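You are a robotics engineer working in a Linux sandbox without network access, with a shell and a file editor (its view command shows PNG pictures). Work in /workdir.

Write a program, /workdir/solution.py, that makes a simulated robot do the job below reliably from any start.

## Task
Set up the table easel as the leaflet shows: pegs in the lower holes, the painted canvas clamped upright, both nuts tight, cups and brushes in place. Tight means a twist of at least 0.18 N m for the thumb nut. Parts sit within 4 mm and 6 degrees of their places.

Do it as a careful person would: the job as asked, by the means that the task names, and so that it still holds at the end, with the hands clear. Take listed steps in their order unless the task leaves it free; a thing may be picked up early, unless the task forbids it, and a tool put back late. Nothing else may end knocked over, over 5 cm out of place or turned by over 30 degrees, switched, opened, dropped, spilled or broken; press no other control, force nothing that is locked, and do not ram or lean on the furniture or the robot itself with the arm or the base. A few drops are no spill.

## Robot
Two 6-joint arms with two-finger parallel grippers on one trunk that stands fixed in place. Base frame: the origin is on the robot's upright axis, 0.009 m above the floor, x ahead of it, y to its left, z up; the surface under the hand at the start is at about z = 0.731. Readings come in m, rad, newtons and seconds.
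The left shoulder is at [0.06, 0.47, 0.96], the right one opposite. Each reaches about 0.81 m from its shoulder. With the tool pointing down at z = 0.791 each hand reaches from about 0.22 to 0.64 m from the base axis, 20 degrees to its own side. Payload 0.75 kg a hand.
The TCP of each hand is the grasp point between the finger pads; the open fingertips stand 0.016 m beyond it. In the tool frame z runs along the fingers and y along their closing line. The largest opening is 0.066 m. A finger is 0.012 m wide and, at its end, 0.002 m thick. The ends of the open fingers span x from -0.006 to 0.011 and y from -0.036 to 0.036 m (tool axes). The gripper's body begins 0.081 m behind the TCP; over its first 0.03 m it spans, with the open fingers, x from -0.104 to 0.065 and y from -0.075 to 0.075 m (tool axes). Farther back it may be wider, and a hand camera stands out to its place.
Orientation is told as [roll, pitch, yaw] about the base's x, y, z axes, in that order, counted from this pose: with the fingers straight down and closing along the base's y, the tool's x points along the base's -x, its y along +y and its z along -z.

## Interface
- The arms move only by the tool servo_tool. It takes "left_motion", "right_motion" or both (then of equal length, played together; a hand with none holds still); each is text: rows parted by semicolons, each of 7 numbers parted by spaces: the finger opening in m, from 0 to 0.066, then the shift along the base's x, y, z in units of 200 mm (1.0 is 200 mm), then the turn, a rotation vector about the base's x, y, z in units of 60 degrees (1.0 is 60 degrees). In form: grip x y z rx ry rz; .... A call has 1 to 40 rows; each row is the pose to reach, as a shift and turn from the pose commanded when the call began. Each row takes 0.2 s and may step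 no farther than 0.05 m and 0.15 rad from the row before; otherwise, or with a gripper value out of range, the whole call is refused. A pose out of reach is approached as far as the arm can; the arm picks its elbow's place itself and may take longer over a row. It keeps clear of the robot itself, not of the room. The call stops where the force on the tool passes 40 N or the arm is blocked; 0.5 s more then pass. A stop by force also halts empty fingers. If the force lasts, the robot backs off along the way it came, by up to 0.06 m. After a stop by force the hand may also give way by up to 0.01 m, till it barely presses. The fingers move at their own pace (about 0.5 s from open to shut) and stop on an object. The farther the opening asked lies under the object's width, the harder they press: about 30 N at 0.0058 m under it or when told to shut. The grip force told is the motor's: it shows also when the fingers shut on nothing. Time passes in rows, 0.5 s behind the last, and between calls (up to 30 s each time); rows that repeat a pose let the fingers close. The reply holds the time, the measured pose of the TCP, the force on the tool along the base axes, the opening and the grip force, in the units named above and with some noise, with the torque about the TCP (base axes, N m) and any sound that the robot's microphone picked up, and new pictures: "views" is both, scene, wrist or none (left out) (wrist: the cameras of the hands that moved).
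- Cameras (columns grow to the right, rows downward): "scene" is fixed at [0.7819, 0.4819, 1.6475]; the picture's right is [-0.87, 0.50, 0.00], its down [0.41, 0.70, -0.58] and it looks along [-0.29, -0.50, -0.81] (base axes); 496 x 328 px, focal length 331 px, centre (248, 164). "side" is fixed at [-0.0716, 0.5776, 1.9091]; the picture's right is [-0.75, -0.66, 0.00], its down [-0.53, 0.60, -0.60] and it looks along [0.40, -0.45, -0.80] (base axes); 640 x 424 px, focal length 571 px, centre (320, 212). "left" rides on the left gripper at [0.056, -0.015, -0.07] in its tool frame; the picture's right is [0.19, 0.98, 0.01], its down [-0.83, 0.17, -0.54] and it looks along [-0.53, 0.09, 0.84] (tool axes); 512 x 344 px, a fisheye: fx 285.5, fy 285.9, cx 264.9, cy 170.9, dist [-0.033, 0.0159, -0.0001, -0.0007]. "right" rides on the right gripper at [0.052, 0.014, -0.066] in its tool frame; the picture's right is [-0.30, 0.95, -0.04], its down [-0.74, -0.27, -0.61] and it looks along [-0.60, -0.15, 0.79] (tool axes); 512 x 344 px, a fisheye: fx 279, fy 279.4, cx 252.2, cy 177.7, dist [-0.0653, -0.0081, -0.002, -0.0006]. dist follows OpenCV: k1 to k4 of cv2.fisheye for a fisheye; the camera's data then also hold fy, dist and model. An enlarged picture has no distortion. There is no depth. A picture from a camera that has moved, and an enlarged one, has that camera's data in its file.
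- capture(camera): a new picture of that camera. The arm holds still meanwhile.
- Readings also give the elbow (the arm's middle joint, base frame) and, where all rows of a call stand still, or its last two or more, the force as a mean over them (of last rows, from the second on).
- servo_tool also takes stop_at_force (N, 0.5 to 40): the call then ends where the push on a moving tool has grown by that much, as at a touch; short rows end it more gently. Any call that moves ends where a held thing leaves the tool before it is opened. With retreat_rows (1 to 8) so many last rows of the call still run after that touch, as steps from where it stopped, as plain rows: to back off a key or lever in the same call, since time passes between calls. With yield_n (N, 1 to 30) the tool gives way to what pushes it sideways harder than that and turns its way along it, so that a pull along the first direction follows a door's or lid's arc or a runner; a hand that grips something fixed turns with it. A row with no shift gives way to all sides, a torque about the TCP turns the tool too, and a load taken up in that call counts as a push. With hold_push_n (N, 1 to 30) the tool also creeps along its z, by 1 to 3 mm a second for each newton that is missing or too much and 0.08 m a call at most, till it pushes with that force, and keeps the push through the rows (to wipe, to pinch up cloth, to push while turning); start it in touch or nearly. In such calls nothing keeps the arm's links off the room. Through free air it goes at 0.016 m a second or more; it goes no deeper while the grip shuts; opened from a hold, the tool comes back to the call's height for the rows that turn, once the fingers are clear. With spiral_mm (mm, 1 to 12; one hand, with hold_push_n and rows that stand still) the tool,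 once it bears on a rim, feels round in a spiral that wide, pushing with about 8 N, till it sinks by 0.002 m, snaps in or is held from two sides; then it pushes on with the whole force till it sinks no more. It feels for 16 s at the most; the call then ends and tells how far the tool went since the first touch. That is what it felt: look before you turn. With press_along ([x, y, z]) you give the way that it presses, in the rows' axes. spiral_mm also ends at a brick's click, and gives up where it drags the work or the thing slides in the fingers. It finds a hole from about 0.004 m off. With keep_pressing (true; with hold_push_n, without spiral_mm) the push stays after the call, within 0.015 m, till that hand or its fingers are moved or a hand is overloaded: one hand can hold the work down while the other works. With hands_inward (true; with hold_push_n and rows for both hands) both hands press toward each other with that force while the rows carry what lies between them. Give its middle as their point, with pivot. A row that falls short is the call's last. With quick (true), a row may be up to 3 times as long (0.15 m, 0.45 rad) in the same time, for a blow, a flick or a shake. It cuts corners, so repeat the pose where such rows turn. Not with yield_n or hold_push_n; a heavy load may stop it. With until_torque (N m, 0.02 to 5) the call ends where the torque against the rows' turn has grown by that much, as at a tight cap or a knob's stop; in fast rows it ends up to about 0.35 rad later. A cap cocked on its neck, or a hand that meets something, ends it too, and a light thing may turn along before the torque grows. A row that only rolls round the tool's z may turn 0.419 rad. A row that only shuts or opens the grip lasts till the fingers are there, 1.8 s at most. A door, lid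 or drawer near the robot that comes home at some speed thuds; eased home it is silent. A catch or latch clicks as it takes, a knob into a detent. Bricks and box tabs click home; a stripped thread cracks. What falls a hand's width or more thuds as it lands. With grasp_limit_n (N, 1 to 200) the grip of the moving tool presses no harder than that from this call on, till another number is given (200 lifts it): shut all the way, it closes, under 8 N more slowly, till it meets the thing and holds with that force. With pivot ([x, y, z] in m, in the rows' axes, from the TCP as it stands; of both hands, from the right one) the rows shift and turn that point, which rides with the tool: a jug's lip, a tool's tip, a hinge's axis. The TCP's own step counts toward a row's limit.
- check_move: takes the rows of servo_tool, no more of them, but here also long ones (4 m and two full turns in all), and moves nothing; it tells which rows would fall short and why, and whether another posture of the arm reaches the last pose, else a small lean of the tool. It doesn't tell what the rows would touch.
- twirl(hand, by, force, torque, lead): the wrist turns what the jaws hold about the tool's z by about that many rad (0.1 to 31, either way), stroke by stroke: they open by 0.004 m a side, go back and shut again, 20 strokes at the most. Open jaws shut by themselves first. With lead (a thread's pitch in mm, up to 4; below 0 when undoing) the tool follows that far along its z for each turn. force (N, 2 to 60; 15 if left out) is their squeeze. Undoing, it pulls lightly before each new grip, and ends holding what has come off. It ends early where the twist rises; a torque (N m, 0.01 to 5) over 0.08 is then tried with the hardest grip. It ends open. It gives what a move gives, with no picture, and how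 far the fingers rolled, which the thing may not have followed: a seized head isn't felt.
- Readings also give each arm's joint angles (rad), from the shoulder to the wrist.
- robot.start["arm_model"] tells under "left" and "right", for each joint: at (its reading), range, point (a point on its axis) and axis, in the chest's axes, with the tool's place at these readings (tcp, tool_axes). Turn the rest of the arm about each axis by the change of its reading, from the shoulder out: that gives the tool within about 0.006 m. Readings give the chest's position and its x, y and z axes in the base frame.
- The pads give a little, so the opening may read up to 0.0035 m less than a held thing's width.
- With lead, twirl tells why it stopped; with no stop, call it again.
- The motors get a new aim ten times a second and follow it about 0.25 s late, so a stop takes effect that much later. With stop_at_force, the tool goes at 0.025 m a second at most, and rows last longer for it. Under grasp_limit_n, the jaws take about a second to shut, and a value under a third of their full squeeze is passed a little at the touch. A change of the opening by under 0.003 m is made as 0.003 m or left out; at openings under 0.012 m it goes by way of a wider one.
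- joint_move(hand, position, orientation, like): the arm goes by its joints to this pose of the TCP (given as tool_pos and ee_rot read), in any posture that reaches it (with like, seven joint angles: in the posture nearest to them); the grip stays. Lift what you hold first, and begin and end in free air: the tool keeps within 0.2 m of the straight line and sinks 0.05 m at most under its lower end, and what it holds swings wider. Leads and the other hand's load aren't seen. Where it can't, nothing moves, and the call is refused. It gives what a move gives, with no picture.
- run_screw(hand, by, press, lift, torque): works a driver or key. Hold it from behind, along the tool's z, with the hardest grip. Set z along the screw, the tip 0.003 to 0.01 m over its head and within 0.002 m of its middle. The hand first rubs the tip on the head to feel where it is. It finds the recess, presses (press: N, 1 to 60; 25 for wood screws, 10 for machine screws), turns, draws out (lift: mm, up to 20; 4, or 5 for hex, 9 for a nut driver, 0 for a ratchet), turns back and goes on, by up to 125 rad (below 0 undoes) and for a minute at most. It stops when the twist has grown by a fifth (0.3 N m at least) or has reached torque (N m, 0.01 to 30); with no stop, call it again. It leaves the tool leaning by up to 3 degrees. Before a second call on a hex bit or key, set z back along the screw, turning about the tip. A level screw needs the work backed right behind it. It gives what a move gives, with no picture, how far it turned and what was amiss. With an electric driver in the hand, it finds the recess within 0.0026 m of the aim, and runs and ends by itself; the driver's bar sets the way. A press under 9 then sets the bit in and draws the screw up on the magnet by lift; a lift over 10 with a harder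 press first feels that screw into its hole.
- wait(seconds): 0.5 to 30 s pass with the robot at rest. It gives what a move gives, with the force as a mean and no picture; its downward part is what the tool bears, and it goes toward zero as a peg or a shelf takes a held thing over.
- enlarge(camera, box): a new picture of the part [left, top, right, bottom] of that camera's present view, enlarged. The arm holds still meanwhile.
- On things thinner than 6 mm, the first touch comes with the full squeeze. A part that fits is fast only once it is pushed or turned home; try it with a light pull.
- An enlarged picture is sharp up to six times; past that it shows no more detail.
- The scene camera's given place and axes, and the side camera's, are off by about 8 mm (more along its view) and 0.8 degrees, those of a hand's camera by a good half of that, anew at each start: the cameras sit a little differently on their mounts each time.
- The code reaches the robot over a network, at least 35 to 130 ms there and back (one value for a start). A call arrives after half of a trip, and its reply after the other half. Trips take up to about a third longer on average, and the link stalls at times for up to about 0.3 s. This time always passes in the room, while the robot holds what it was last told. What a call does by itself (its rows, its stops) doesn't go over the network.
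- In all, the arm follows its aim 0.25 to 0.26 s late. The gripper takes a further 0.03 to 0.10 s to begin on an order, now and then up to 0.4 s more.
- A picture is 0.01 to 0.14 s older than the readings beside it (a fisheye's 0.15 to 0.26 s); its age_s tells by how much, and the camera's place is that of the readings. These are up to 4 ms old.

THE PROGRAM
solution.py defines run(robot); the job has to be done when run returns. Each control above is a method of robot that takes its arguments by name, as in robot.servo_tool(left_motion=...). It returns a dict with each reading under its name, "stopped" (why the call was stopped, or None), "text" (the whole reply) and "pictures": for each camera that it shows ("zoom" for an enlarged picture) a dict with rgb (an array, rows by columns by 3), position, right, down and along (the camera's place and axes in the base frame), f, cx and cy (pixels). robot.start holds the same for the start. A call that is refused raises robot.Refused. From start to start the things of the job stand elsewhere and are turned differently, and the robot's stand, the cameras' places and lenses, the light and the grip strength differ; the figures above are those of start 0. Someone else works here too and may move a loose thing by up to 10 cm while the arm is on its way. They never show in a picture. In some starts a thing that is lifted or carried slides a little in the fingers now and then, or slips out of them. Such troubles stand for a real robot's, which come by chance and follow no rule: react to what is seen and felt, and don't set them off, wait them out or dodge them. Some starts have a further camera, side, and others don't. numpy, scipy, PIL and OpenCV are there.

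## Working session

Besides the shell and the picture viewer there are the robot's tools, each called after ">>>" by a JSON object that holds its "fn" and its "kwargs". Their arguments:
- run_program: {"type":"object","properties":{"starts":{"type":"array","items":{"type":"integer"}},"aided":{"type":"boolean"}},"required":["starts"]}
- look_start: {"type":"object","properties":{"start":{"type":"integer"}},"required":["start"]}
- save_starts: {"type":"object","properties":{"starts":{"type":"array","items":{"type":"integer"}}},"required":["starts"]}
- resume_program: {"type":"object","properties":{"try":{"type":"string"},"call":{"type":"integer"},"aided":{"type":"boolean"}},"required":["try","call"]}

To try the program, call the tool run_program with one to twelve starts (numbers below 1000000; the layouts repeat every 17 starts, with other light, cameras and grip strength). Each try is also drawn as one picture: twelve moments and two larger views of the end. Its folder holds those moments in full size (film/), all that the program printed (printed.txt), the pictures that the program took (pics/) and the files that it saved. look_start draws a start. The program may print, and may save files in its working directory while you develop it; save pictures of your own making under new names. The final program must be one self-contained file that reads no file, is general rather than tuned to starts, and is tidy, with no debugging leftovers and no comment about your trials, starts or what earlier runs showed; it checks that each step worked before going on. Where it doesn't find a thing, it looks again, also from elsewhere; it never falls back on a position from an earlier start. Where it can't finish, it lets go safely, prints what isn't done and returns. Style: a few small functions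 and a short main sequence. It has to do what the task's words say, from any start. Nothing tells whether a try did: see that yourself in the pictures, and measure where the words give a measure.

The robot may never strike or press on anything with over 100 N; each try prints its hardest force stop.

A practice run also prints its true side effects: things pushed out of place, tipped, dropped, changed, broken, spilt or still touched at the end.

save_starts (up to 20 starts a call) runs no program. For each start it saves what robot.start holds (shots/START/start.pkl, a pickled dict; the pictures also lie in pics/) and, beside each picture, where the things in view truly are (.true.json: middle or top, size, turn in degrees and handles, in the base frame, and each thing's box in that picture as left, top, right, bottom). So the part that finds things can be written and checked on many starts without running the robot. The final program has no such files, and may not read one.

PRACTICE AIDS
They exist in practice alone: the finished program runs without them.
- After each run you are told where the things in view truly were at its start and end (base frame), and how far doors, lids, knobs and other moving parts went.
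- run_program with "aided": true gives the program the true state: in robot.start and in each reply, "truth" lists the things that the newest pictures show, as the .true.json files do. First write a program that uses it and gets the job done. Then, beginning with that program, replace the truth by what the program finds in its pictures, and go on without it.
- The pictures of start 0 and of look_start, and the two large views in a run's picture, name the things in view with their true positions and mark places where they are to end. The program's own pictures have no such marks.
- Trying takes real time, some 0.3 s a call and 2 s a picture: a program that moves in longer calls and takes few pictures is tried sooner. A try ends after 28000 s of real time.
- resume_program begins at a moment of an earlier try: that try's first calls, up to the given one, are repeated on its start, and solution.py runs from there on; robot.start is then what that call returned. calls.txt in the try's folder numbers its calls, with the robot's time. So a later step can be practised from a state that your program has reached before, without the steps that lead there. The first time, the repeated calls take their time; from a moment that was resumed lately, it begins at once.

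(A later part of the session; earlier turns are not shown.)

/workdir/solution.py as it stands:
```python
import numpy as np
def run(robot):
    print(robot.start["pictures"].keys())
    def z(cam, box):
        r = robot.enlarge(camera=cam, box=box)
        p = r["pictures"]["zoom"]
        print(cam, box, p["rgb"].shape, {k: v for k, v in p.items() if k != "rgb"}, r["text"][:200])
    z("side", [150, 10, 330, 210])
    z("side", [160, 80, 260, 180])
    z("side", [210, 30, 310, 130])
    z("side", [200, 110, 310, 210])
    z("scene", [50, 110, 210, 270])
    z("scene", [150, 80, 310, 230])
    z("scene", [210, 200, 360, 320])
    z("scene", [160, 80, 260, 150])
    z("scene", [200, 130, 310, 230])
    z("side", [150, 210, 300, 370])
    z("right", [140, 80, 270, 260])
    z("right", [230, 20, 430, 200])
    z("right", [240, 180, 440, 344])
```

View /workdir/runs/002_start0/pics/001_zoom.png

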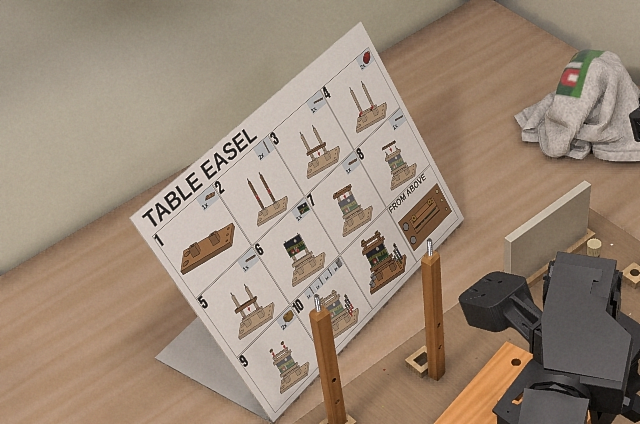

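View /workdir/runs/002_start0/pics/003_zoom.png

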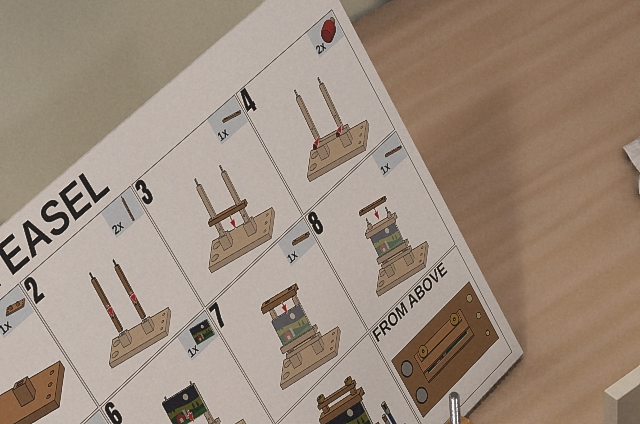

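View /workdir/runs/002_start0/pics/006_zoom.png

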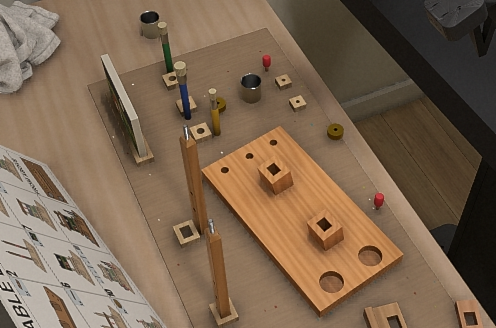

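View /workdir/runs/002_start0/pics/011_zoom.png

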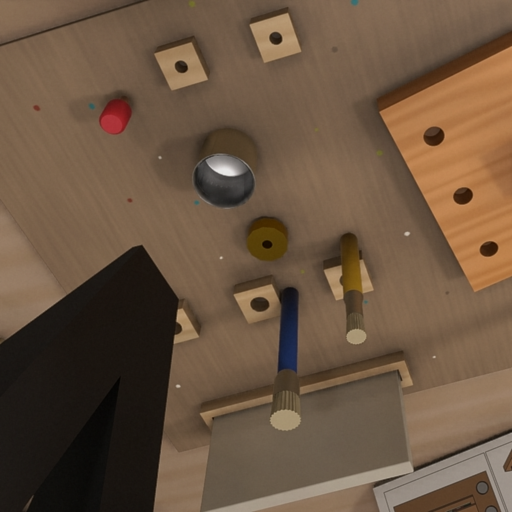

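View /workdir/runs/002_start0/pics/012_zoom.png

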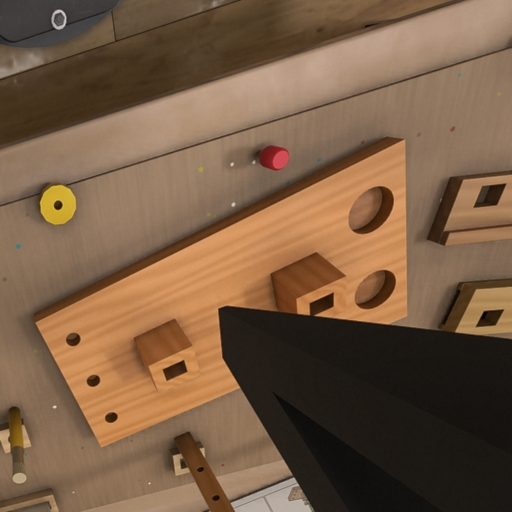

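View /workdir/runs/002_start0/film.png

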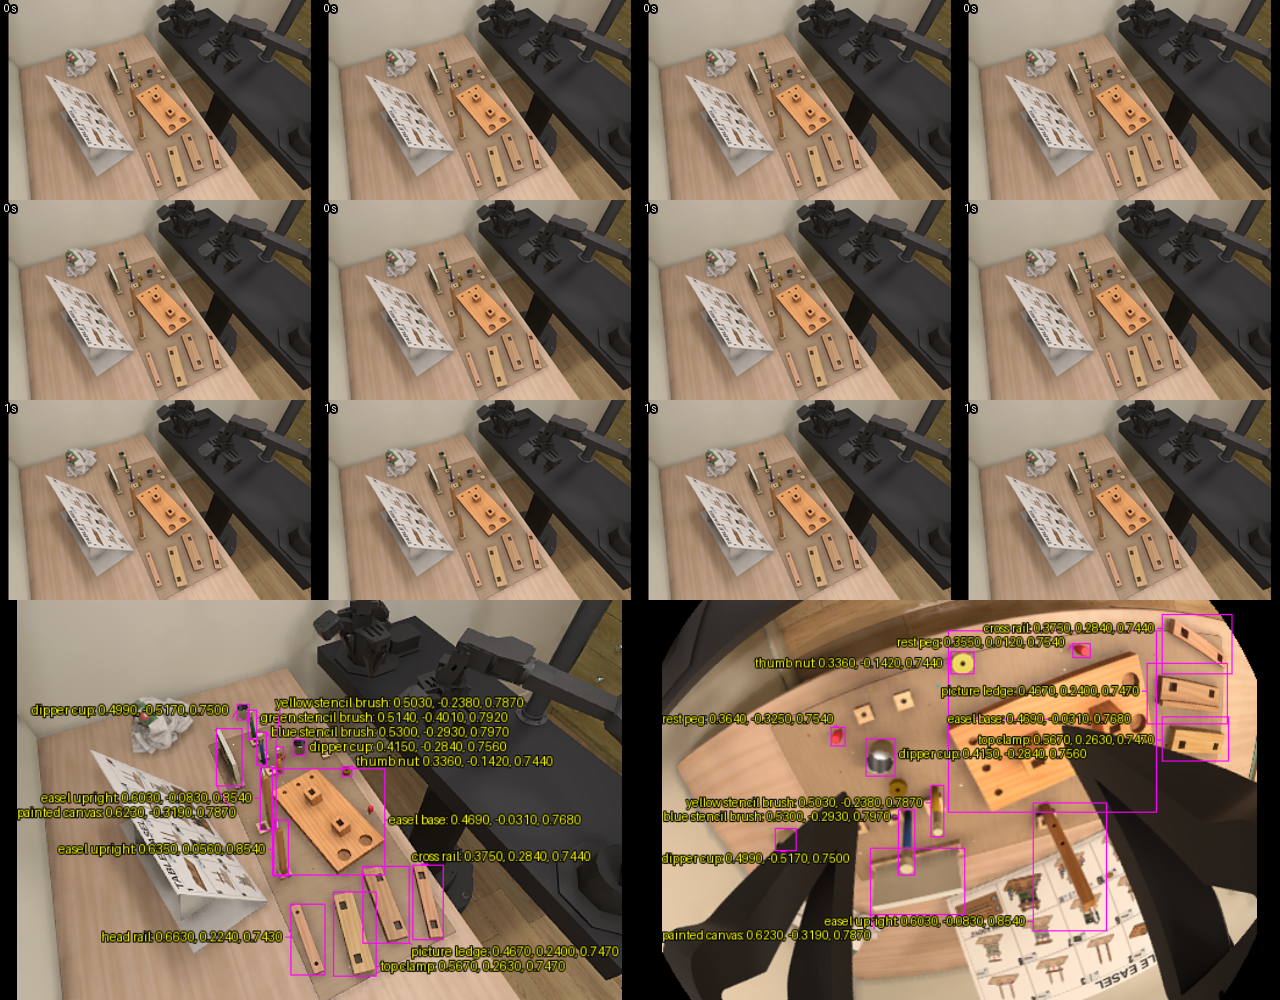

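```bash
cd /workdir; mkdir -p tools tmp; cat > tools/truths.py <<'EOF'
import json,glob,pickle,sys
def things(s):
    out=[]
    for f in sorted(glob.glob(f'/workdir/shots/{s}/pics/*.true.json')):
        for t in json.load(open(f))['things']:
            if not any(o['name']==t['name'] and o['centre']==t['centre'] for o in out): out.append(t)
    return out
if __name__=='__main__':
    for s in map(int,sys.argv[1:]):
        d=pickle.load(open(f'/workdir/shots/{s}/start.pkl','rb'))
        print('start',s,d['left_tool_pos'],d['right_tool_pos'],[(k,v['rgb'].shape[:2],v['f'],list(v['position'].round(2).tolist())) for k,v in d['pictures'].items() if k in('scene','side')])
        print('  '+'; '.join(f"{t['name'].split()[0][:5] if 'brush' in t['name'] or 'rail' in t['name'] else t['name'].split()[-1]} {t['centre'][0]*1000:.0f},{t['centre'][1]*1000:.0f},{t['foot_top_z'][0]*1000:.0f}-{t['foot_top_z'][1]*1000:.0f} y{t['yaw']:.0f}"+(f" T{t['tilt']}" if t['tilt'] else '') for t in things(s)))
EOF
python3 tools/truths.py $(seq 0 16)
```

```text
start 0 [0.2763, 0.0829, 1.0609] [0.305, -0.1785, 1.0772] [('scene', (328, 496), 331.4, [0.78, 0.48, 1.65]), ('side', (424, 640), 570.9, [-0.07, 0.58, 1.91])]
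  base 469,-31,737-799 y-83; upright 635,56,737-972 y87; peg 364,-325,737-771 y-155; upright 603,-83,737-972 y98; peg 355,12,737-771 y116; cross 375,284,737-751 y65; ledge 467,240,737-758 y76; clamp 567,263,737-757 y-106; head 663,224,737-749 y-98; canvas 623,-319,737-837 y87; cup 415,-284,737-775 y107; cup 499,-517,731-769 y-92; blue 530,-293,737-858 y-135; green 514,-401,737-848 y-108; yello 503,-238,737-838 y-61; nut 336,-142,737-752 y-28
start 1 [0.3501, 0.0334, 0.9851] [0.3772, -0.4561, 1.0557] [('scene', (328, 496), 322.0, [0.61, 0.61, 1.43]), ('side', (424, 640), 582.5, [0.16, 1.19, 1.86])]
  base 466,-111,746-809 y-100; upright 633,-15,746-981 y88; peg 344,-102,746-780 y-111; upright 627,-155,746-981 y88; peg 488,-358,746-780 y-129; cross 379,175,746-760 y88; ledge 453,174,746-767 y76; clamp 574,167,746-766 y91; head 647,174,746-758 y-78; canvas 628,-390,746-846 y88; cup 441,-288,746-784 y114; cup 396,-554,740-778 y34; blue 531,-430,746-867 y90; green 531,-321,746-857 y120; yello 504,-392,746-847 y-60; nut 389,-398,746-761 y12
start 2 [0.2646, 0.1164, 1.087] [0.3151, -0.1588, 1.0359] [('scene', (328, 496), 318.6, [0.11, 0.83, 1.39]), ('side', (424, 640), 582.5, [0.15, -0.0, 1.82])]
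  base 408,69,736-799 y-87; upright 566,175,736-971 y94; peg 553,-152,736-770 y-166; upright 576,35,736-971 y-89; peg 312,-53,736-770 y40; cross 257,412,736-750 y-89; ledge 383,350,736-757 y87; clamp 476,368,736-756 y81; head 576,388,736-748 y62; canvas 601,-199,736-836 y94; cup 318,-275,736-774 y47; cup 355,-318,736-774 y149; blue 491,-295,736-857 y-172; green 493,-167,736-847 y110; yello 501,-205,736-837 y105; nut 587,-300,736-751 y-1
start 3 [0.3465, 0.0616, 0.9905] [0.3282, -0.2593, 1.1212] [('scene', (328, 496), 320.5, [0.9, 0.58, 1.44]), ('side', (424, 640), 479.3, [0.23, 0.1, 1.83])]
  base 416,-30,751-814 y-93; upright 598,81,751-986 y85; peg 305,-33,751-785 y102; upright 587,-59,751-986 y85; peg 286,-228,751-785 y96; cross 341,265,751-765 y66; ledge 445,237,751-772 y100; clamp 533,221,751-771 y83; head 617,339,751-763 y154; canvas 578,-294,751-851 y85; cup 351,-268,751-789 y-24; cup 420,-451,745-783 y-45; blue 478,-286,751-872 y-66; green 483,-221,751-862 y-146; yello 451,-360,751-852 y47; nut 414,-275,751-766 y-113
start 4 [0.3382, 0.1018, 1.0431] [0.262, -0.1216, 1.0676] [('scene', (328, 496), 337.2, [0.08, 0.73, 1.37]), ('side', (424, 640), 517.8, [0.96, -0.38, 1.54])]
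  base 417,66,751-813 y-83; upright 565,190,751-986 y80; peg 324,-67,751-785 y-16; upright 586,52,751-986 y103; peg 464,-142,751-785 y-51; cross 275,289,751-765 y-96; ledge 470,360,751-772 y-69; clamp 368,324,751-771 y86; head 581,395,751-763 y-14; canvas 627,-210,751-851 y95; cup 450,-186,751-789 y-147; cup 534,-340,751-789 y-142; blue 526,-305,751-872 y147; green 526,-132,751-862 y49; yello 508,-237,751-852 y49; nut 572,-212,751-766 y-111
start 5 [0.2868, -0.0094, 0.981] [0.4225, -0.3808, 1.0251] [('scene', (328, 496), 375.8, [0.71, -0.62, 1.57]), ('side', (424, 640), 394.0, [0.3, 0.55, 1.57])]
  base 369,-55,743-805 y-95; upright 558,25,743-978 y85; peg 463,-303,743-777 y-159; upright 546,-115,743-978 y85; peg 577,-359,737-771 y-66; cross 297,244,743-757 y85; ledge 410,234,743-764 y88; clamp 492,226,743-763 y81; head 582,149,743-755 y56; canvas 537,-350,743-843 y85; cup 327,-250,743-781 y24; cup 362,-452,743-781 y143; blue 410,-400,743-864 y41; green 433,-367,743-854 y142; yello 443,-277,743-844 y68; nut 259,-349,743-758 y21
start 6 [0.3499, 0.0366, 0.9789] [0.3547, -0.2183, 1.0031] [('scene', (328, 496), 377.2, [0.71, -0.56, 1.68]), ('side', (424, 640), 505.7, [0.1, -0.48, 1.68])]
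  base 456,-51,740-803 y78; upright 631,79,740-975 y86; peg 535,-260,740-774 y90; upright 619,-60,740-975 y85; peg 369,-223,740-774 y99; cross 361,251,740-754 y84; ledge 451,269,740-761 y78; clamp 555,270,740-760 y-82; head 644,275,740-752 y91; canvas 609,-295,740-840 y85; cup 419,-250,740-779 y-107; cup 458,-471,734-773 y-64; blue 500,-326,740-861 y17; green 509,-287,740-851 y-66; yello 515,-222,740-841 y-64; nut 619,-404,740-755 y-27
start 7 [0.2857, 0.0323, 1.0395] [0.2964, -0.1921, 1.0941] [('scene', (328, 496), 450.6, [0.76, 1.01, 1.53]), ('side', (424, 640), 582.5, [-0.93, 1.16, 2.14])]
  base 373,-8,740-803 y-87; upright 572,103,740-975 y88; peg 594,-341,740-774 y-36; upright 567,-37,740-975 y88; peg 334,-288,740-774 y-79; cross 310,292,740-754 y86; ledge 402,280,740-761 y83; clamp 485,259,740-760 y93; head 575,267,740-752 y101; canvas 568,-272,740-840 y88; cup 262,-61,732-783 y-17 T20; cup 423,-391,740-778 y-89; blue 453,-247,740-861 y-156; green 470,-203,740-851 y160; yello 465,-333,740-841 y52; nut 259,-396,733-752 y-125 T7
start 8 [0.2863, -0.0215, 0.9886] [0.3936, -0.3531, 1.0338] [('scene', (328, 496), 450.6, [0.08, 0.92, 2.16]), ('side', (424, 640), 570.2, [0.79, 0.62, 1.87])]
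  base 424,-158,750-812 y-72; upright 576,-32,750-985 y87; peg 284,-70,750-784 y-51; upright 569,-172,750-985 y-96; peg 499,-415,750-784 y-54; cross 302,176,750-764 y86; ledge 425,164,750-771 y81; clamp 517,159,750-770 y-82; head 595,209,750-762 y132; canvas 568,-407,750-850 y87; cup 285,-118,750-788 y32; cup 367,-482,750-788 y-72; blue 468,-402,750-871 y85; green 449,-330,750-861 y-77; yello 465,-467,750-851 y-9; nut 285,-283,750-765 y-3
start 9 [0.2799, 0.0675, 1.0601] [0.2949, -0.1949, 1.1011] [('scene', (328, 496), 321.4, [0.18, 0.68, 1.43]), ('side', (424, 640), 463.5, [0.9, -0.48, 1.49])]
  base 399,24,736-799 y-77; upright 561,131,736-971 y110; peg 304,-15,736-770 y-107; upright 593,-9,736-971 y91; peg 311,-134,736-770 y-20; cross 336,283,736-750 y-87; ledge 400,285,736-757 y99; clamp 493,308,736-756 y-91; head 592,231,736-748 y-65; canvas 609,-244,736-836 y91; cup 304,-97,736-774 y-127; cup 543,-347,736-774 y-154; blue 511,-312,736-857 y-157; green 514,-267,736-847 y-139; yello 508,-203,736-837 y144; nut 456,-161,736-751 y-68
start 10 [0.3501, 0.0311, 0.9785] [0.2987, -0.1891, 1.1016] [('scene', (328, 496), 361.3, [0.21, -0.58, 1.57]), ('side', (424, 640), 452.1, [0.86, -0.44, 1.57])]
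  base 416,-8,740-802 y-88; upright 581,99,740-975 y-84; peg 493,-237,740-774 y52; upright 569,-37,740-975 y100; peg 306,-231,734-768 y-9; cross 305,254,740-754 y-93; ledge 487,246,740-761 y110; clamp 377,248,740-760 y-93; head 562,278,740-752 y96; canvas 631,-273,740-840 y96; cup 444,-286,740-778 y-112; cup 586,-357,740-778 y-108; blue 539,-348,740-861 y111; green 527,-308,740-851 y158; yello 525,-219,740-841 y69; nut 325,-333,729-760 y-5 T37
start 11 [0.3483, 0.0511, 1.008] [0.4423, -0.3673, 1.0507] [('scene', (328, 496), 314.9, [0.82, 0.44, 1.58]), ('side', (424, 640), 582.5, [-0.47, 0.63, 2.11])]
  base 390,-57,742-804 y-87; upright 581,-12,742-977 y78; peg 247,-331,736-770 y107; upright 575,-155,742-977 y-90; peg 260,-363,742-776 y64; cross 365,249,742-756 y73; ledge 648,227,742-763 y-147; clamp 509,199,742-762 y-115; head 461,221,742-754 y64; canvas 560,-360,742-842 y83; cup 385,-245,742-780 y139; cup 498,-415,742-780 y-47; blue 461,-348,742-863 y18; green 453,-413,742-853 y41; yello 473,-259,742-843 y-147; nut 403,-340,742-757 y176
start 12 [0.3434, 0.0782, 0.979] [0.3154, -0.2748, 1.0948] [('scene', (328, 496), 337.6, [0.76, 0.65, 1.4]), ('side', (424, 640), 401.3, [0.32, 0.18, 1.79])]
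  base 391,-45,740-802 y107; upright 617,47,740-975 y92; peg 472,-289,740-774 y6; upright 593,-110,740-975 y88; peg 324,-233,740-774 y-167; cross 354,242,740-754 y-100; ledge 440,248,740-761 y-95; clamp 552,205,740-760 y106; head 673,262,734-756 y23 T4; canvas 622,-328,740-840 y89; cup 564,-297,740-778 y-42; cup 594,-427,740-778 y-91; blue 501,-319,740-861 y25; green 512,-283,740-851 y172; yello 522,-413,740-841 y-123; nut 308,-328,728-759 y-51 T30
start 13 [0.3247, 0.139, 1.0475] [0.329, -0.1253, 1.0117] [('scene', (328, 496), 306.6, [0.32, 0.85, 1.46]), ('side', (424, 640), 582.5, [0.04, -0.45, 1.57])]
  base 417,55,750-812 y-87; upright 590,172,750-985 y95; peg 301,-315,744-778 y178; upright 594,32,750-985 y92; peg 307,-31,750-784 y-35; cross 324,426,750-764 y-109; ledge 390,337,750-771 y-110; clamp 489,376,750-770 y-96; head 604,392,750-762 y-89; canvas 611,-203,750-850 y92; cup 463,-169,750-788 y134; cup 455,-246,750-788 y-80; blue 494,-252,750-871 y154; green 511,-206,750-861 y-156; yello 509,-141,750-851 y-44; nut 552,-182,750-765 y-35
start 14 [0.3503, 0.0339, 1.0196] [0.321, -0.2682, 1.1267] [('scene', (328, 496), 305.1, [0.66, 0.6, 1.5]), ('side', (424, 640), 507.7, [0.22, 0.79, 1.11])]
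  base 423,-110,755-818 y97; upright 552,20,755-990 y90; peg 271,-335,755-789 y-55; upright 552,-120,755-990 y90; peg 283,-422,755-789 y64; cross 327,224,755-769 y86; ledge 402,194,755-776 y91; clamp 475,216,755-775 y98; head 581,284,755-767 y-148; canvas 562,-355,755-855 y90; cup 296,-238,755-793 y70; cup 350,-536,749-787 y12; blue 442,-434,755-876 y-14; green 484,-350,755-866 y41; yello 462,-290,755-856 y90; nut 284,-154,755-770 y24
start 15 [0.3474, 0.0554, 0.9902] [0.3135, -0.2757, 1.0846] [('scene', (328, 496), 450.6, [-0.35, 0.8, 2.18]), ('side', (424, 640), 414.1, [0.77, 0.72, 1.4])]
  base 428,-25,751-814 y-77; upright 600,100,751-986 y96; peg 336,-110,751-785 y-2; upright 613,-39,751-986 y96; peg 357,-273,751-785 y49; cross 291,297,751-765 y-67; ledge 385,238,751-772 y94; clamp 489,256,751-771 y122; head 592,388,751-763 y10; canvas 644,-273,751-851 y95; cup 316,-177,744-792 y-15 T15; cup 591,-321,751-789 y102; blue 550,-346,751-872 y-106; green 519,-236,751-862 y-168; yello 544,-282,751-852 y-39; nut 350,-435,744-763 y18 T7
start 16 [0.2824, 0.0572, 1.0492] [0.337, -0.2919, 1.0631] [('scene', (328, 496), 330.2, [0.85, 0.6, 1.38]), ('side', (424, 640), 582.5, [-0.15, 0.84, 2.18])]
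  base 415,-43,754-816 y-84; upright 587,71,754-989 y70; peg 585,-305,754-788 y-160; upright 576,-97,754-989 y83; peg 259,-335,754-788 y-52; cross 366,220,754-768 y65; ledge 450,255,754-775 y79; clamp 549,227,754-774 y86; head 633,242,754-766 y-117; canvas 556,-332,754-854 y83; cup 370,-247,754-792 y-118; cup 501,-359,754-792 y-139; blue 458,-356,754-875 y-180; green 470,-300,754-865 y129; yello 459,-231,754-855 y109; nut 296,-55,754-769 y-112
```

```bash
cd /workdir; cat > tools/mont.py <<'EOF'
import sys,cv2,numpy as np
def mont(ims,out,cols,w=None,labels=None):
    ims=[cv2.imread(i) if isinstance(i,str) else i for i in ims]
    if w: ims=[cv2.resize(i,(w,int(i.shape[0]*w/i.shape[1])),interpolation=cv2.INTER_AREA if w<i.shape[1] else cv2.INTER_CUBIC) for i in ims]
    H=max(i.shape[0] for i in ims);W=max(i.shape[1] for i in ims)
    rows=(len(ims)+cols-1)//cols
    M=np.zeros((H*rows,W*cols,3),np.uint8)
    for k,i in enumerate(ims):
        M[k//cols*H:k//cols*H+i.shape[0],k%cols*W:k%cols*W+i.shape[1]]=i
        if labels: cv2.putText(M,str(labels[k]),(k%cols*W+3,k//cols*H+14),0,0.5,(0,255,255),1)
    cv2.imwrite(out,M)
if __name__=='__main__':
    out,cols,w=sys.argv[1],int(sys.argv[2]),int(sys.argv[3])
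    fs=sys.argv[4:]
    mont(fs,out,cols,w or None,[f.split('/')[-3][-10:]+'/'+f.split('/')[-1][:-4] if f.count('/')>=2 else f for f in fs])
EOF
python3 tools/mont.py tmp/m.png 4 400 $(for i in $(seq 1 16); do echo shots/$i/pics/000_scene.png; done)
```

```text
(no output)
```

View /workdir/tmp/m.png

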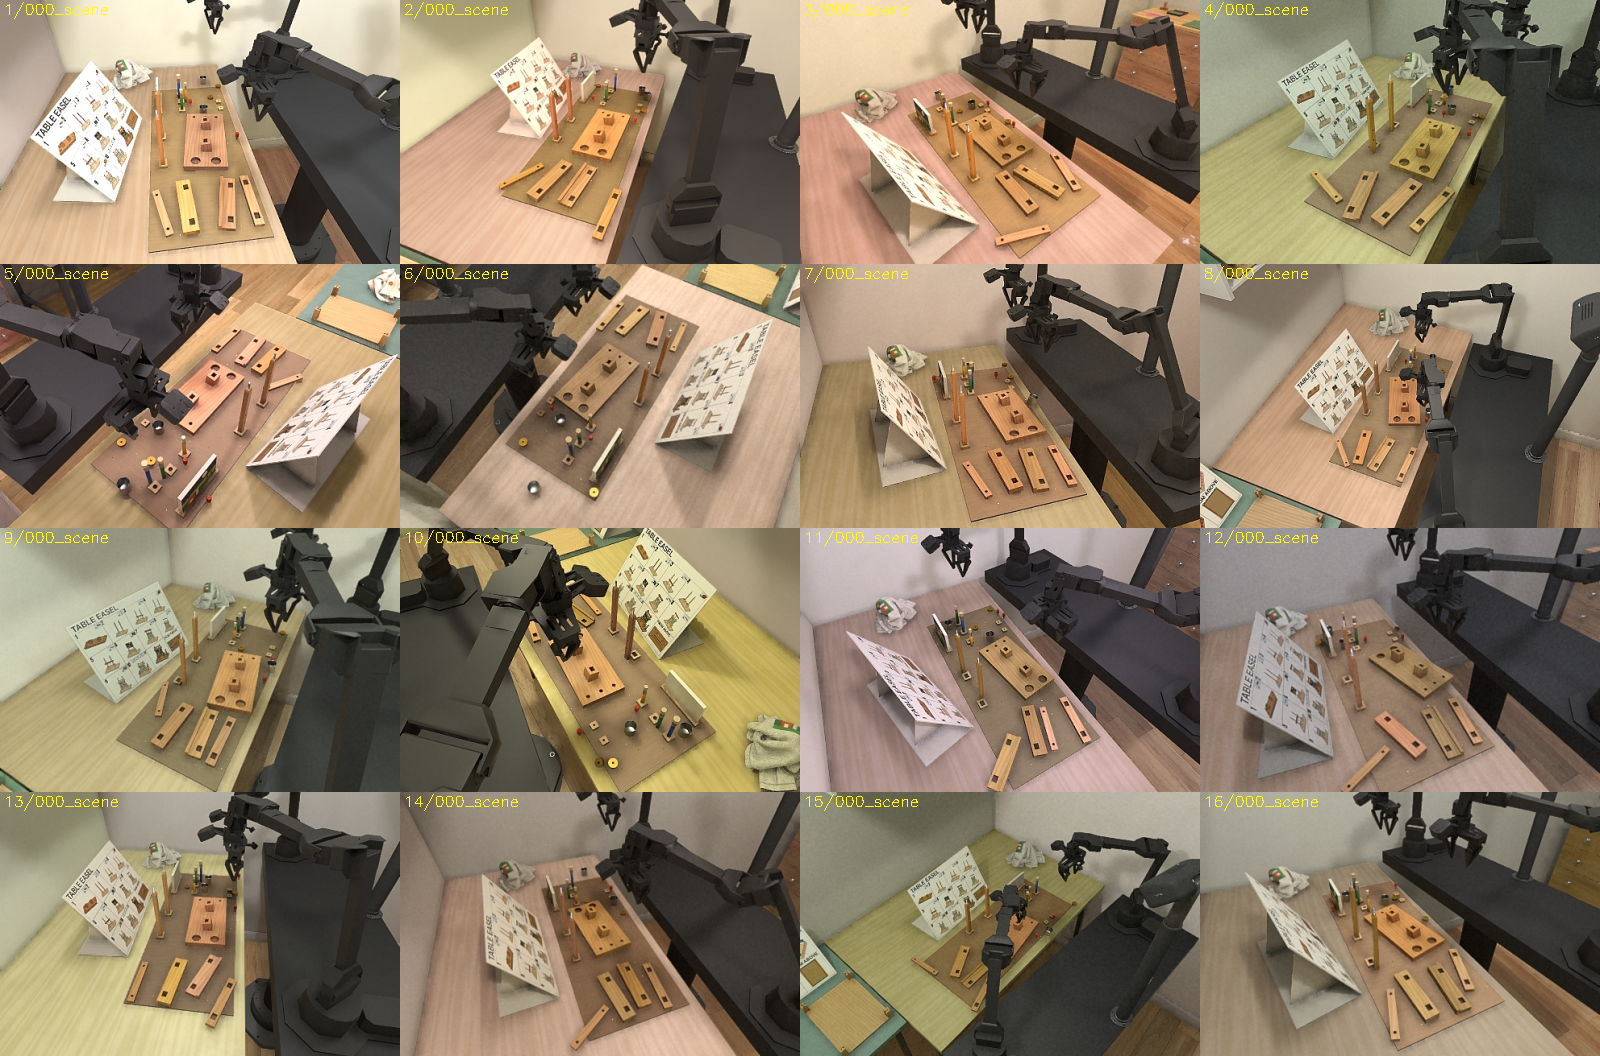

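```bash
cd /workdir; cat > tools/lib0.py <<'EOF'
import numpy as np, cv2, time
from scipy.spatial.transform import Rotation as Rot
R0=np.diag([-1.,1,-1])
def rpy(r): return Rot.from_euler('xyz',r).as_matrix()@R0
class H:
    def __init__(s,robot,name):
        s.r=robot;s.n=name;s.last=robot.start;s.grip=0.066
    def pose(s): return np.array(s.last[s.n+'_tool_pos']),rpy(s.last[s.n+'_ee_rot'])
    def rel(s,d,w=(0,0,0),grip=None,step=0.03,**kw):
        if grip is not None: s.grip=grip
        d=np.array(d,float);w=np.array(w,float)
        n=int(max(1,np.ceil(np.linalg.norm(d)/step),np.ceil(np.linalg.norm(w)/0.12)))
        rows=[np.r_[s.grip,d*k/n/0.2,w*k/n/(np.pi/3)] for k in range(1,n+1)]
        s.last=s.r.servo_tool(**{s.n+'_motion':';'.join(' '.join('%.5f'%v for v in r) for r in rows)},**kw)
        return s.last
    def go(s,p,R=None,**kw):
        p0,Rc=s.pose()
        w=Rot.from_matrix(R@Rc.T).as_rotvec() if R is not None else np.zeros(3)
        return s.rel(np.array(p)-p0,w,**kw)
def proj(p,X):
    d=np.array(X,float)-p['position']
    x,y,z=d@p['right'],d@p['down'],d@p['along']
    if p.get('model')=='fisheye':
        r=np.hypot(x,y);t=np.arctan2(r,z);k=p['dist']
        td=t*(1+k[0]*t**2+k[1]*t**4+k[2]*t**6+k[3]*t**8)
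        return np.array([p['cx']+p['f']*td*x/r,p['cy']+p['fy']*td*y/r])
    return np.array([p['cx']+p['f']*x/z,p['cy']+p['f']*y/z])
EOF
cat tools/lib0.py > solution.py; cat >> solution.py <<'EOF'
def run(robot):
    L=H(robot,'left')
    R=Rot.from_euler('z',-0.3).as_matrix()@Rot.from_euler('y',-0.45).as_matrix()@R0
    r=L.go([0.56,0.10,1.08],R,views='wrist')
    print(r['text'])
    for y in (40,110,180):
        for x in (130,210,290):
            r=robot.enlarge(camera='left',box=[x,y,x+90,y+90])
    print(r['text'])
EOF
```

```text
(no output)
```

>>> {"fn": "run_program", "kwargs": {"starts": [0]}}

```text
start 0: the program ran to its end; ended at 3 s after 10 calls; force stops 0; side effects: none; picture: runs/003_start0/film.png
truly, at the start (base frame, m): easel base middle [0.469, -0.031, 0.768], turned -83.0 degrees; easel upright middle [0.635, 0.056, 0.854], turned 87.0 degrees; rest peg middle [0.364, -0.325, 0.754], turned -155.0 degrees; easel upright middle [0.603, -0.083, 0.854], turned 98.0 degrees; rest peg middle [0.355, 0.012, 0.754], turned 116.0 degrees; cross rail middle [0.375, 0.284, 0.744], turned 65.0 degrees; picture ledge middle [0.467, 0.24, 0.747], turned 76.0 degrees; top clamp middle [0.567, 0.263, 0.747], turned -106.0 degrees; head rail middle [0.663, 0.224, 0.743], turned -98.0 degrees; painted canvas middle [0.623, -0.319, 0.787], turned 87.0 degrees; dipper cup middle [0.415, -0.284, 0.756], turned 107.0 degrees; dipper cup middle [0.499, -0.517, 0.75], turned -92.0 degrees; blue stencil brush middle [0.53, -0.293, 0.797], turned -135.0 degrees; green stencil brush middle [0.514, -0.401, 0.792], turned -108.0 degrees; yellow stencil brush middle [0.503, -0.238, 0.787], turned -61.0 degrees; thumb nut middle [0.336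, -0.142, 0.744], turned -28.0 degrees
truly, at the end (base frame, m): easel base middle [0.469, -0.031, 0.768], turned -83.0 degrees; easel upright middle [0.635, 0.056, 0.854], turned 87.0 degrees; rest peg middle [0.364, -0.325, 0.754], turned -155.0 degrees; easel upright middle [0.603, -0.083, 0.854], turned 98.0 degrees; rest peg middle [0.355, 0.012, 0.754], turned 116.0 degrees; cross rail middle [0.375, 0.284, 0.744], turned 65.0 degrees; picture ledge middle [0.467, 0.24, 0.747], turned 76.0 degrees; top clamp middle [0.567, 0.263, 0.747], turned -106.0 degrees; head rail middle [0.663, 0.224, 0.743], turned -98.0 degrees; painted canvas middle [0.623, -0.319, 0.787], turned 87.0 degrees; dipper cup middle [0.415, -0.284, 0.756], turned 107.0 degrees; dipper cup middle [0.499, -0.517, 0.75], turned -92.0 degrees; blue stencil brush middle [0.53, -0.293, 0.797], turned -135.0 degrees; green stencil brush middle [0.514, -0.401, 0.792], turned -108.0 degrees; yellow stencil brush middle [0.503, -0.238, 0.787], turned -61.0 degrees; thumb nut middle [0.336, -0.142, 0.744], turned -28.0 degrees
time_s: 2.4
left_tool_pos: [0.5244, 0.0993, 1.0765]
left_ee_rot: [-0.021, -0.382, -0.264]
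left_wrist_force: [-1.6, 2.7, -0.7]
left_ft_torque: [-0.02, 0.0, 0.02]
left_width: 0.0661
left_grasp_force: 0.1
left_joint angles: [0.723, 0.829, 0.0, 0.244, -0.148, 1.714, 0.407]
left_elbow: [0.256, 0.2971, 1.119]
left hand out of reach, approached as far as the arm can: row 9 (row 9: the arm is stretched; short by 0.007 m and 0.017 rad)
right_tool_pos: [0.3048, -0.1783, 1.0772]
right_ee_rot: [-0.012, 0.01, 0.002]
right_wrist_force: [-0.1, 0.2, 0.3]
right_ft_torque: [-0.02, 0.0, 0.01]
right_width: 0.0661
right_grasp_force: 0.0
right_joint angles: [0.873, 0.086, 0.0, 1.408, 0.0, 1.663, 0.869]
right_elbow: [0.115, -0.405, 1.2541]
left joints allow a turn about the tool's z of: [3.316, -2.618]
chest position: [0.0, 0.0, 0.96]
chest axes: [[1.0, 0.0, 0.0], [0.0, 1.0, 0.0], [0.0, 0.0, 1.0]]
4.95 times; it has an f, cx and cy of its own
```

```bash
cd /workdir; ls runs/003_start0/pics; python3 tools/mont.py tmp/m.png 3 400 runs/003_start0/pics/0{02,03,04,05,06,07,08,09,10}_zoom.png
```

```text
000_left.json
000_left.png
000_right.json
000_right.png
000_scene.json
000_scene.png
000_side.json
000_side.png
001_left.json
001_left.png
002_zoom.json
002_zoom.png
003_zoom.json
003_zoom.png
004_zoom.json
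004_zoom.png
005_zoom.json
005_zoom.png
006_zoom.json
006_zoom.png
007_zoom.json
007_zoom.png
008_zoom.json
008_zoom.png
009_zoom.json
009_zoom.png
010_zoom.json
010_zoom.png
```

View /workdir/runs/003_start0/pics/001_left.png

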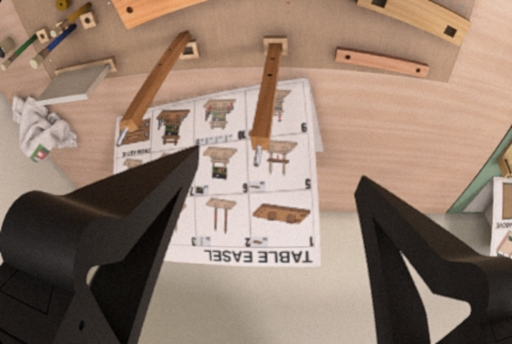

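View /workdir/tmp/m.png

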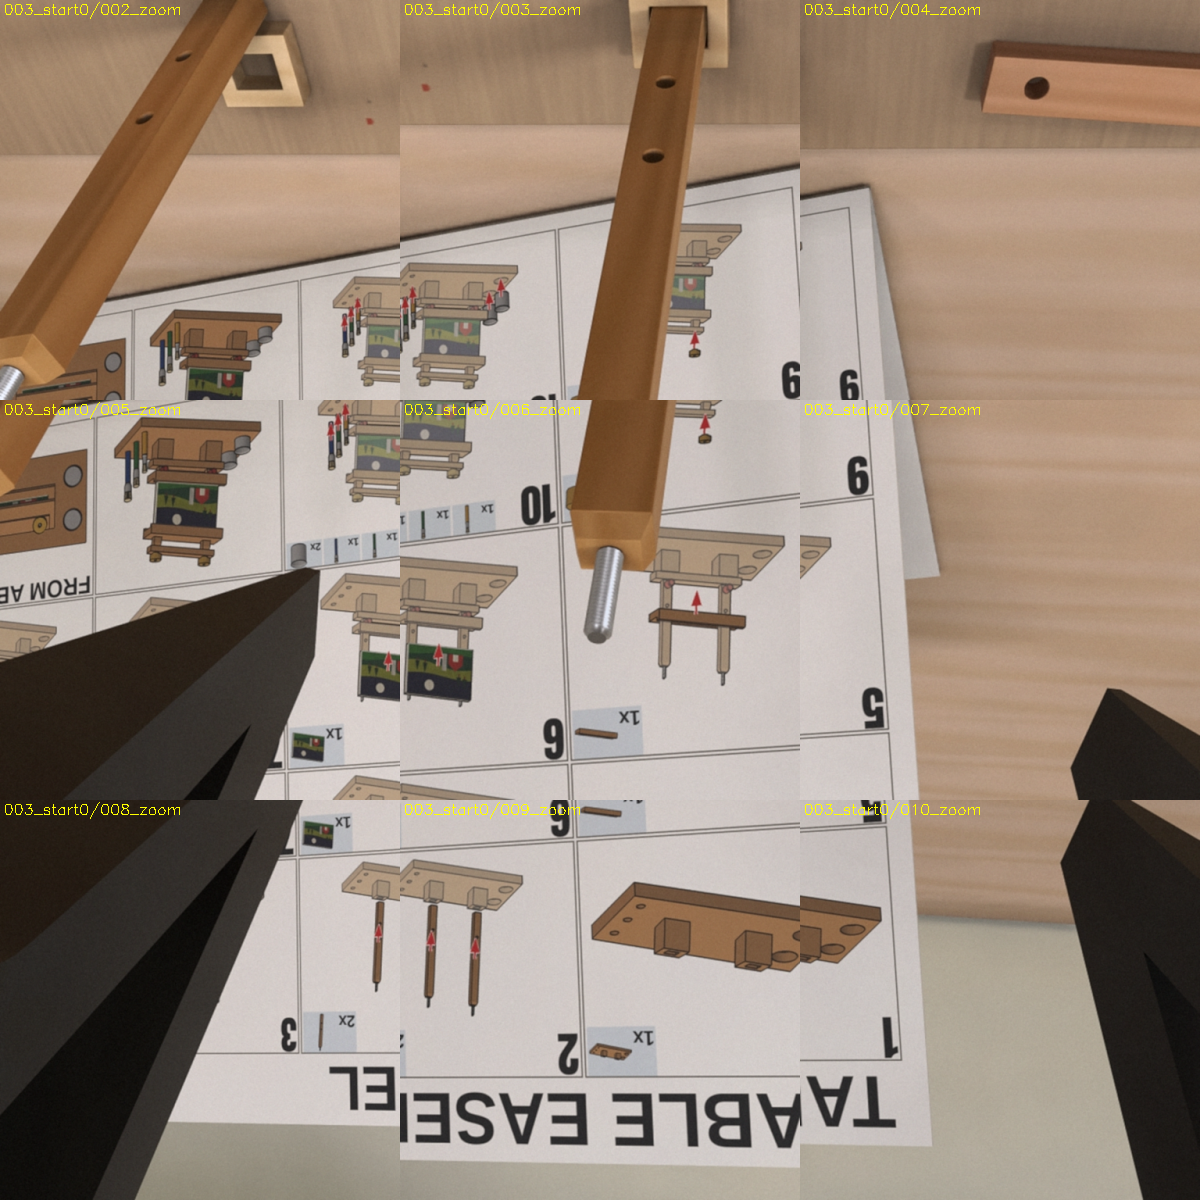

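```bash
cd /workdir; cat tools/lib0.py > solution.py; cat >> solution.py <<'EOF'
def run(robot):
    L=H(robot,'left')
    R=Rot.from_euler('z',-0.45).as_matrix()@Rot.from_euler('y',-0.95).as_matrix()@R0
    r=L.go([0.66,0.02,1.13],R,views='wrist')
    print(r['text'])
    for y in (0,55,110):
        for x in (140,195,250,305):
            r=robot.enlarge(camera='left',box=[x,y,x+72,y+72])
    print(r['text'])
EOF
```

```text
(no output)
```

>>> {"fn": "run_program", "kwargs": {"starts": [0], "aided": true}}

```text
start 0: the program ran to its end; ended at 3 s after 13 calls; force stops 0; side effects: none; picture: runs/004_start0/film.png
truly, at the start (base frame, m): easel base middle [0.469, -0.031, 0.768], turned -83.0 degrees; easel upright middle [0.635, 0.056, 0.854], turned 87.0 degrees; rest peg middle [0.364, -0.325, 0.754], turned -155.0 degrees; easel upright middle [0.603, -0.083, 0.854], turned 98.0 degrees; rest peg middle [0.355, 0.012, 0.754], turned 116.0 degrees; cross rail middle [0.375, 0.284, 0.744], turned 65.0 degrees; picture ledge middle [0.467, 0.24, 0.747], turned 76.0 degrees; top clamp middle [0.567, 0.263, 0.747], turned -106.0 degrees; head rail middle [0.663, 0.224, 0.743], turned -98.0 degrees; painted canvas middle [0.623, -0.319, 0.787], turned 87.0 degrees; dipper cup middle [0.415, -0.284, 0.756], turned 107.0 degrees; dipper cup middle [0.499, -0.517, 0.75], turned -92.0 degrees; blue stencil brush middle [0.53, -0.293, 0.797], turned -135.0 degrees; green stencil brush middle [0.514, -0.401, 0.792], turned -108.0 degrees; yellow stencil brush middle [0.503, -0.238, 0.787], turned -61.0 degrees; thumb nut middle [0.336, -0.142, 0.744], turned -28.0 degrees
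truly, at the end (base frame, m): easel base middle [0.469, -0.031, 0.768], turned -83.0 degrees; easel upright middle [0.635, 0.056, 0.854], turned 87.0 degrees; rest peg middle [0.364, -0.325, 0.754], turned -155.0 degrees; easel upright middle [0.603, -0.083, 0.854], turned 98.0 degrees; rest peg middle [0.355, 0.012, 0.754], turned 116.0 degrees; cross rail middle [0.375, 0.284, 0.744], turned 65.0 degrees; picture ledge middle [0.467, 0.24, 0.747], turned 76.0 degrees; top clamp middle [0.567, 0.263, 0.747], turned -106.0 degrees; head rail middle [0.663, 0.224, 0.743], turned -98.0 degrees; painted canvas middle [0.623, -0.319, 0.787], turned 87.0 degrees; dipper cup middle [0.415, -0.284, 0.756], turned 107.0 degrees; dipper cup middle [0.499, -0.517, 0.75], turned -92.0 degrees; blue stencil brush middle [0.53, -0.293, 0.797], turned -135.0 degrees; green stencil brush middle [0.514, -0.401, 0.792], turned -108.0 degrees; yellow stencil brush middle [0.503, -0.238, 0.787], turned -61.0 degrees; thumb nut middle [0.336, -0.142, 0.744], turned -28.0 degrees
time_s: 2.4
left_tool_pos: [0.5124, 0.0457, 1.0988]
left_ee_rot: [-0.057, -0.567, -0.253]
left_wrist_force: [-1.2, 2.6, -0.4]
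left_ft_torque: [-0.04, 0.0, 0.01]
left_width: 0.0661
left_grasp_force: 0.1
left_joint angles: [0.833, 0.826, 0.0, 0.232, -0.248, 1.566, 0.497]
left_elbow: [0.236, 0.2771, 1.12]
left hand out of reach, approached as far as the arm can: row 9 (row 9: the arm is stretched; short by 0.011 m and 0.017 rad)
right_tool_pos: [0.3048, -0.1783, 1.0772]
right_ee_rot: [-0.012, 0.01, 0.002]
right_wrist_force: [-0.1, 0.1, 0.3]
right_ft_torque: [-0.02, 0.0, 0.01]
right_width: 0.0661
right_grasp_force: 0.0
right_joint angles: [0.873, 0.086, 0.0, 1.408, 0.0, 1.663, 0.869]
right_elbow: [0.115, -0.405, 1.2541]
left joints allow a turn about the tool's z of: [3.491, -2.443]
chest position: [0.0, 0.0, 0.96]
chest axes: [[1.0, 0.0, 0.0], [0.0, 1.0, 0.0], [0.0, 0.0, 1.0]]
6.35 times; it has an f, cx and cy of its own
```

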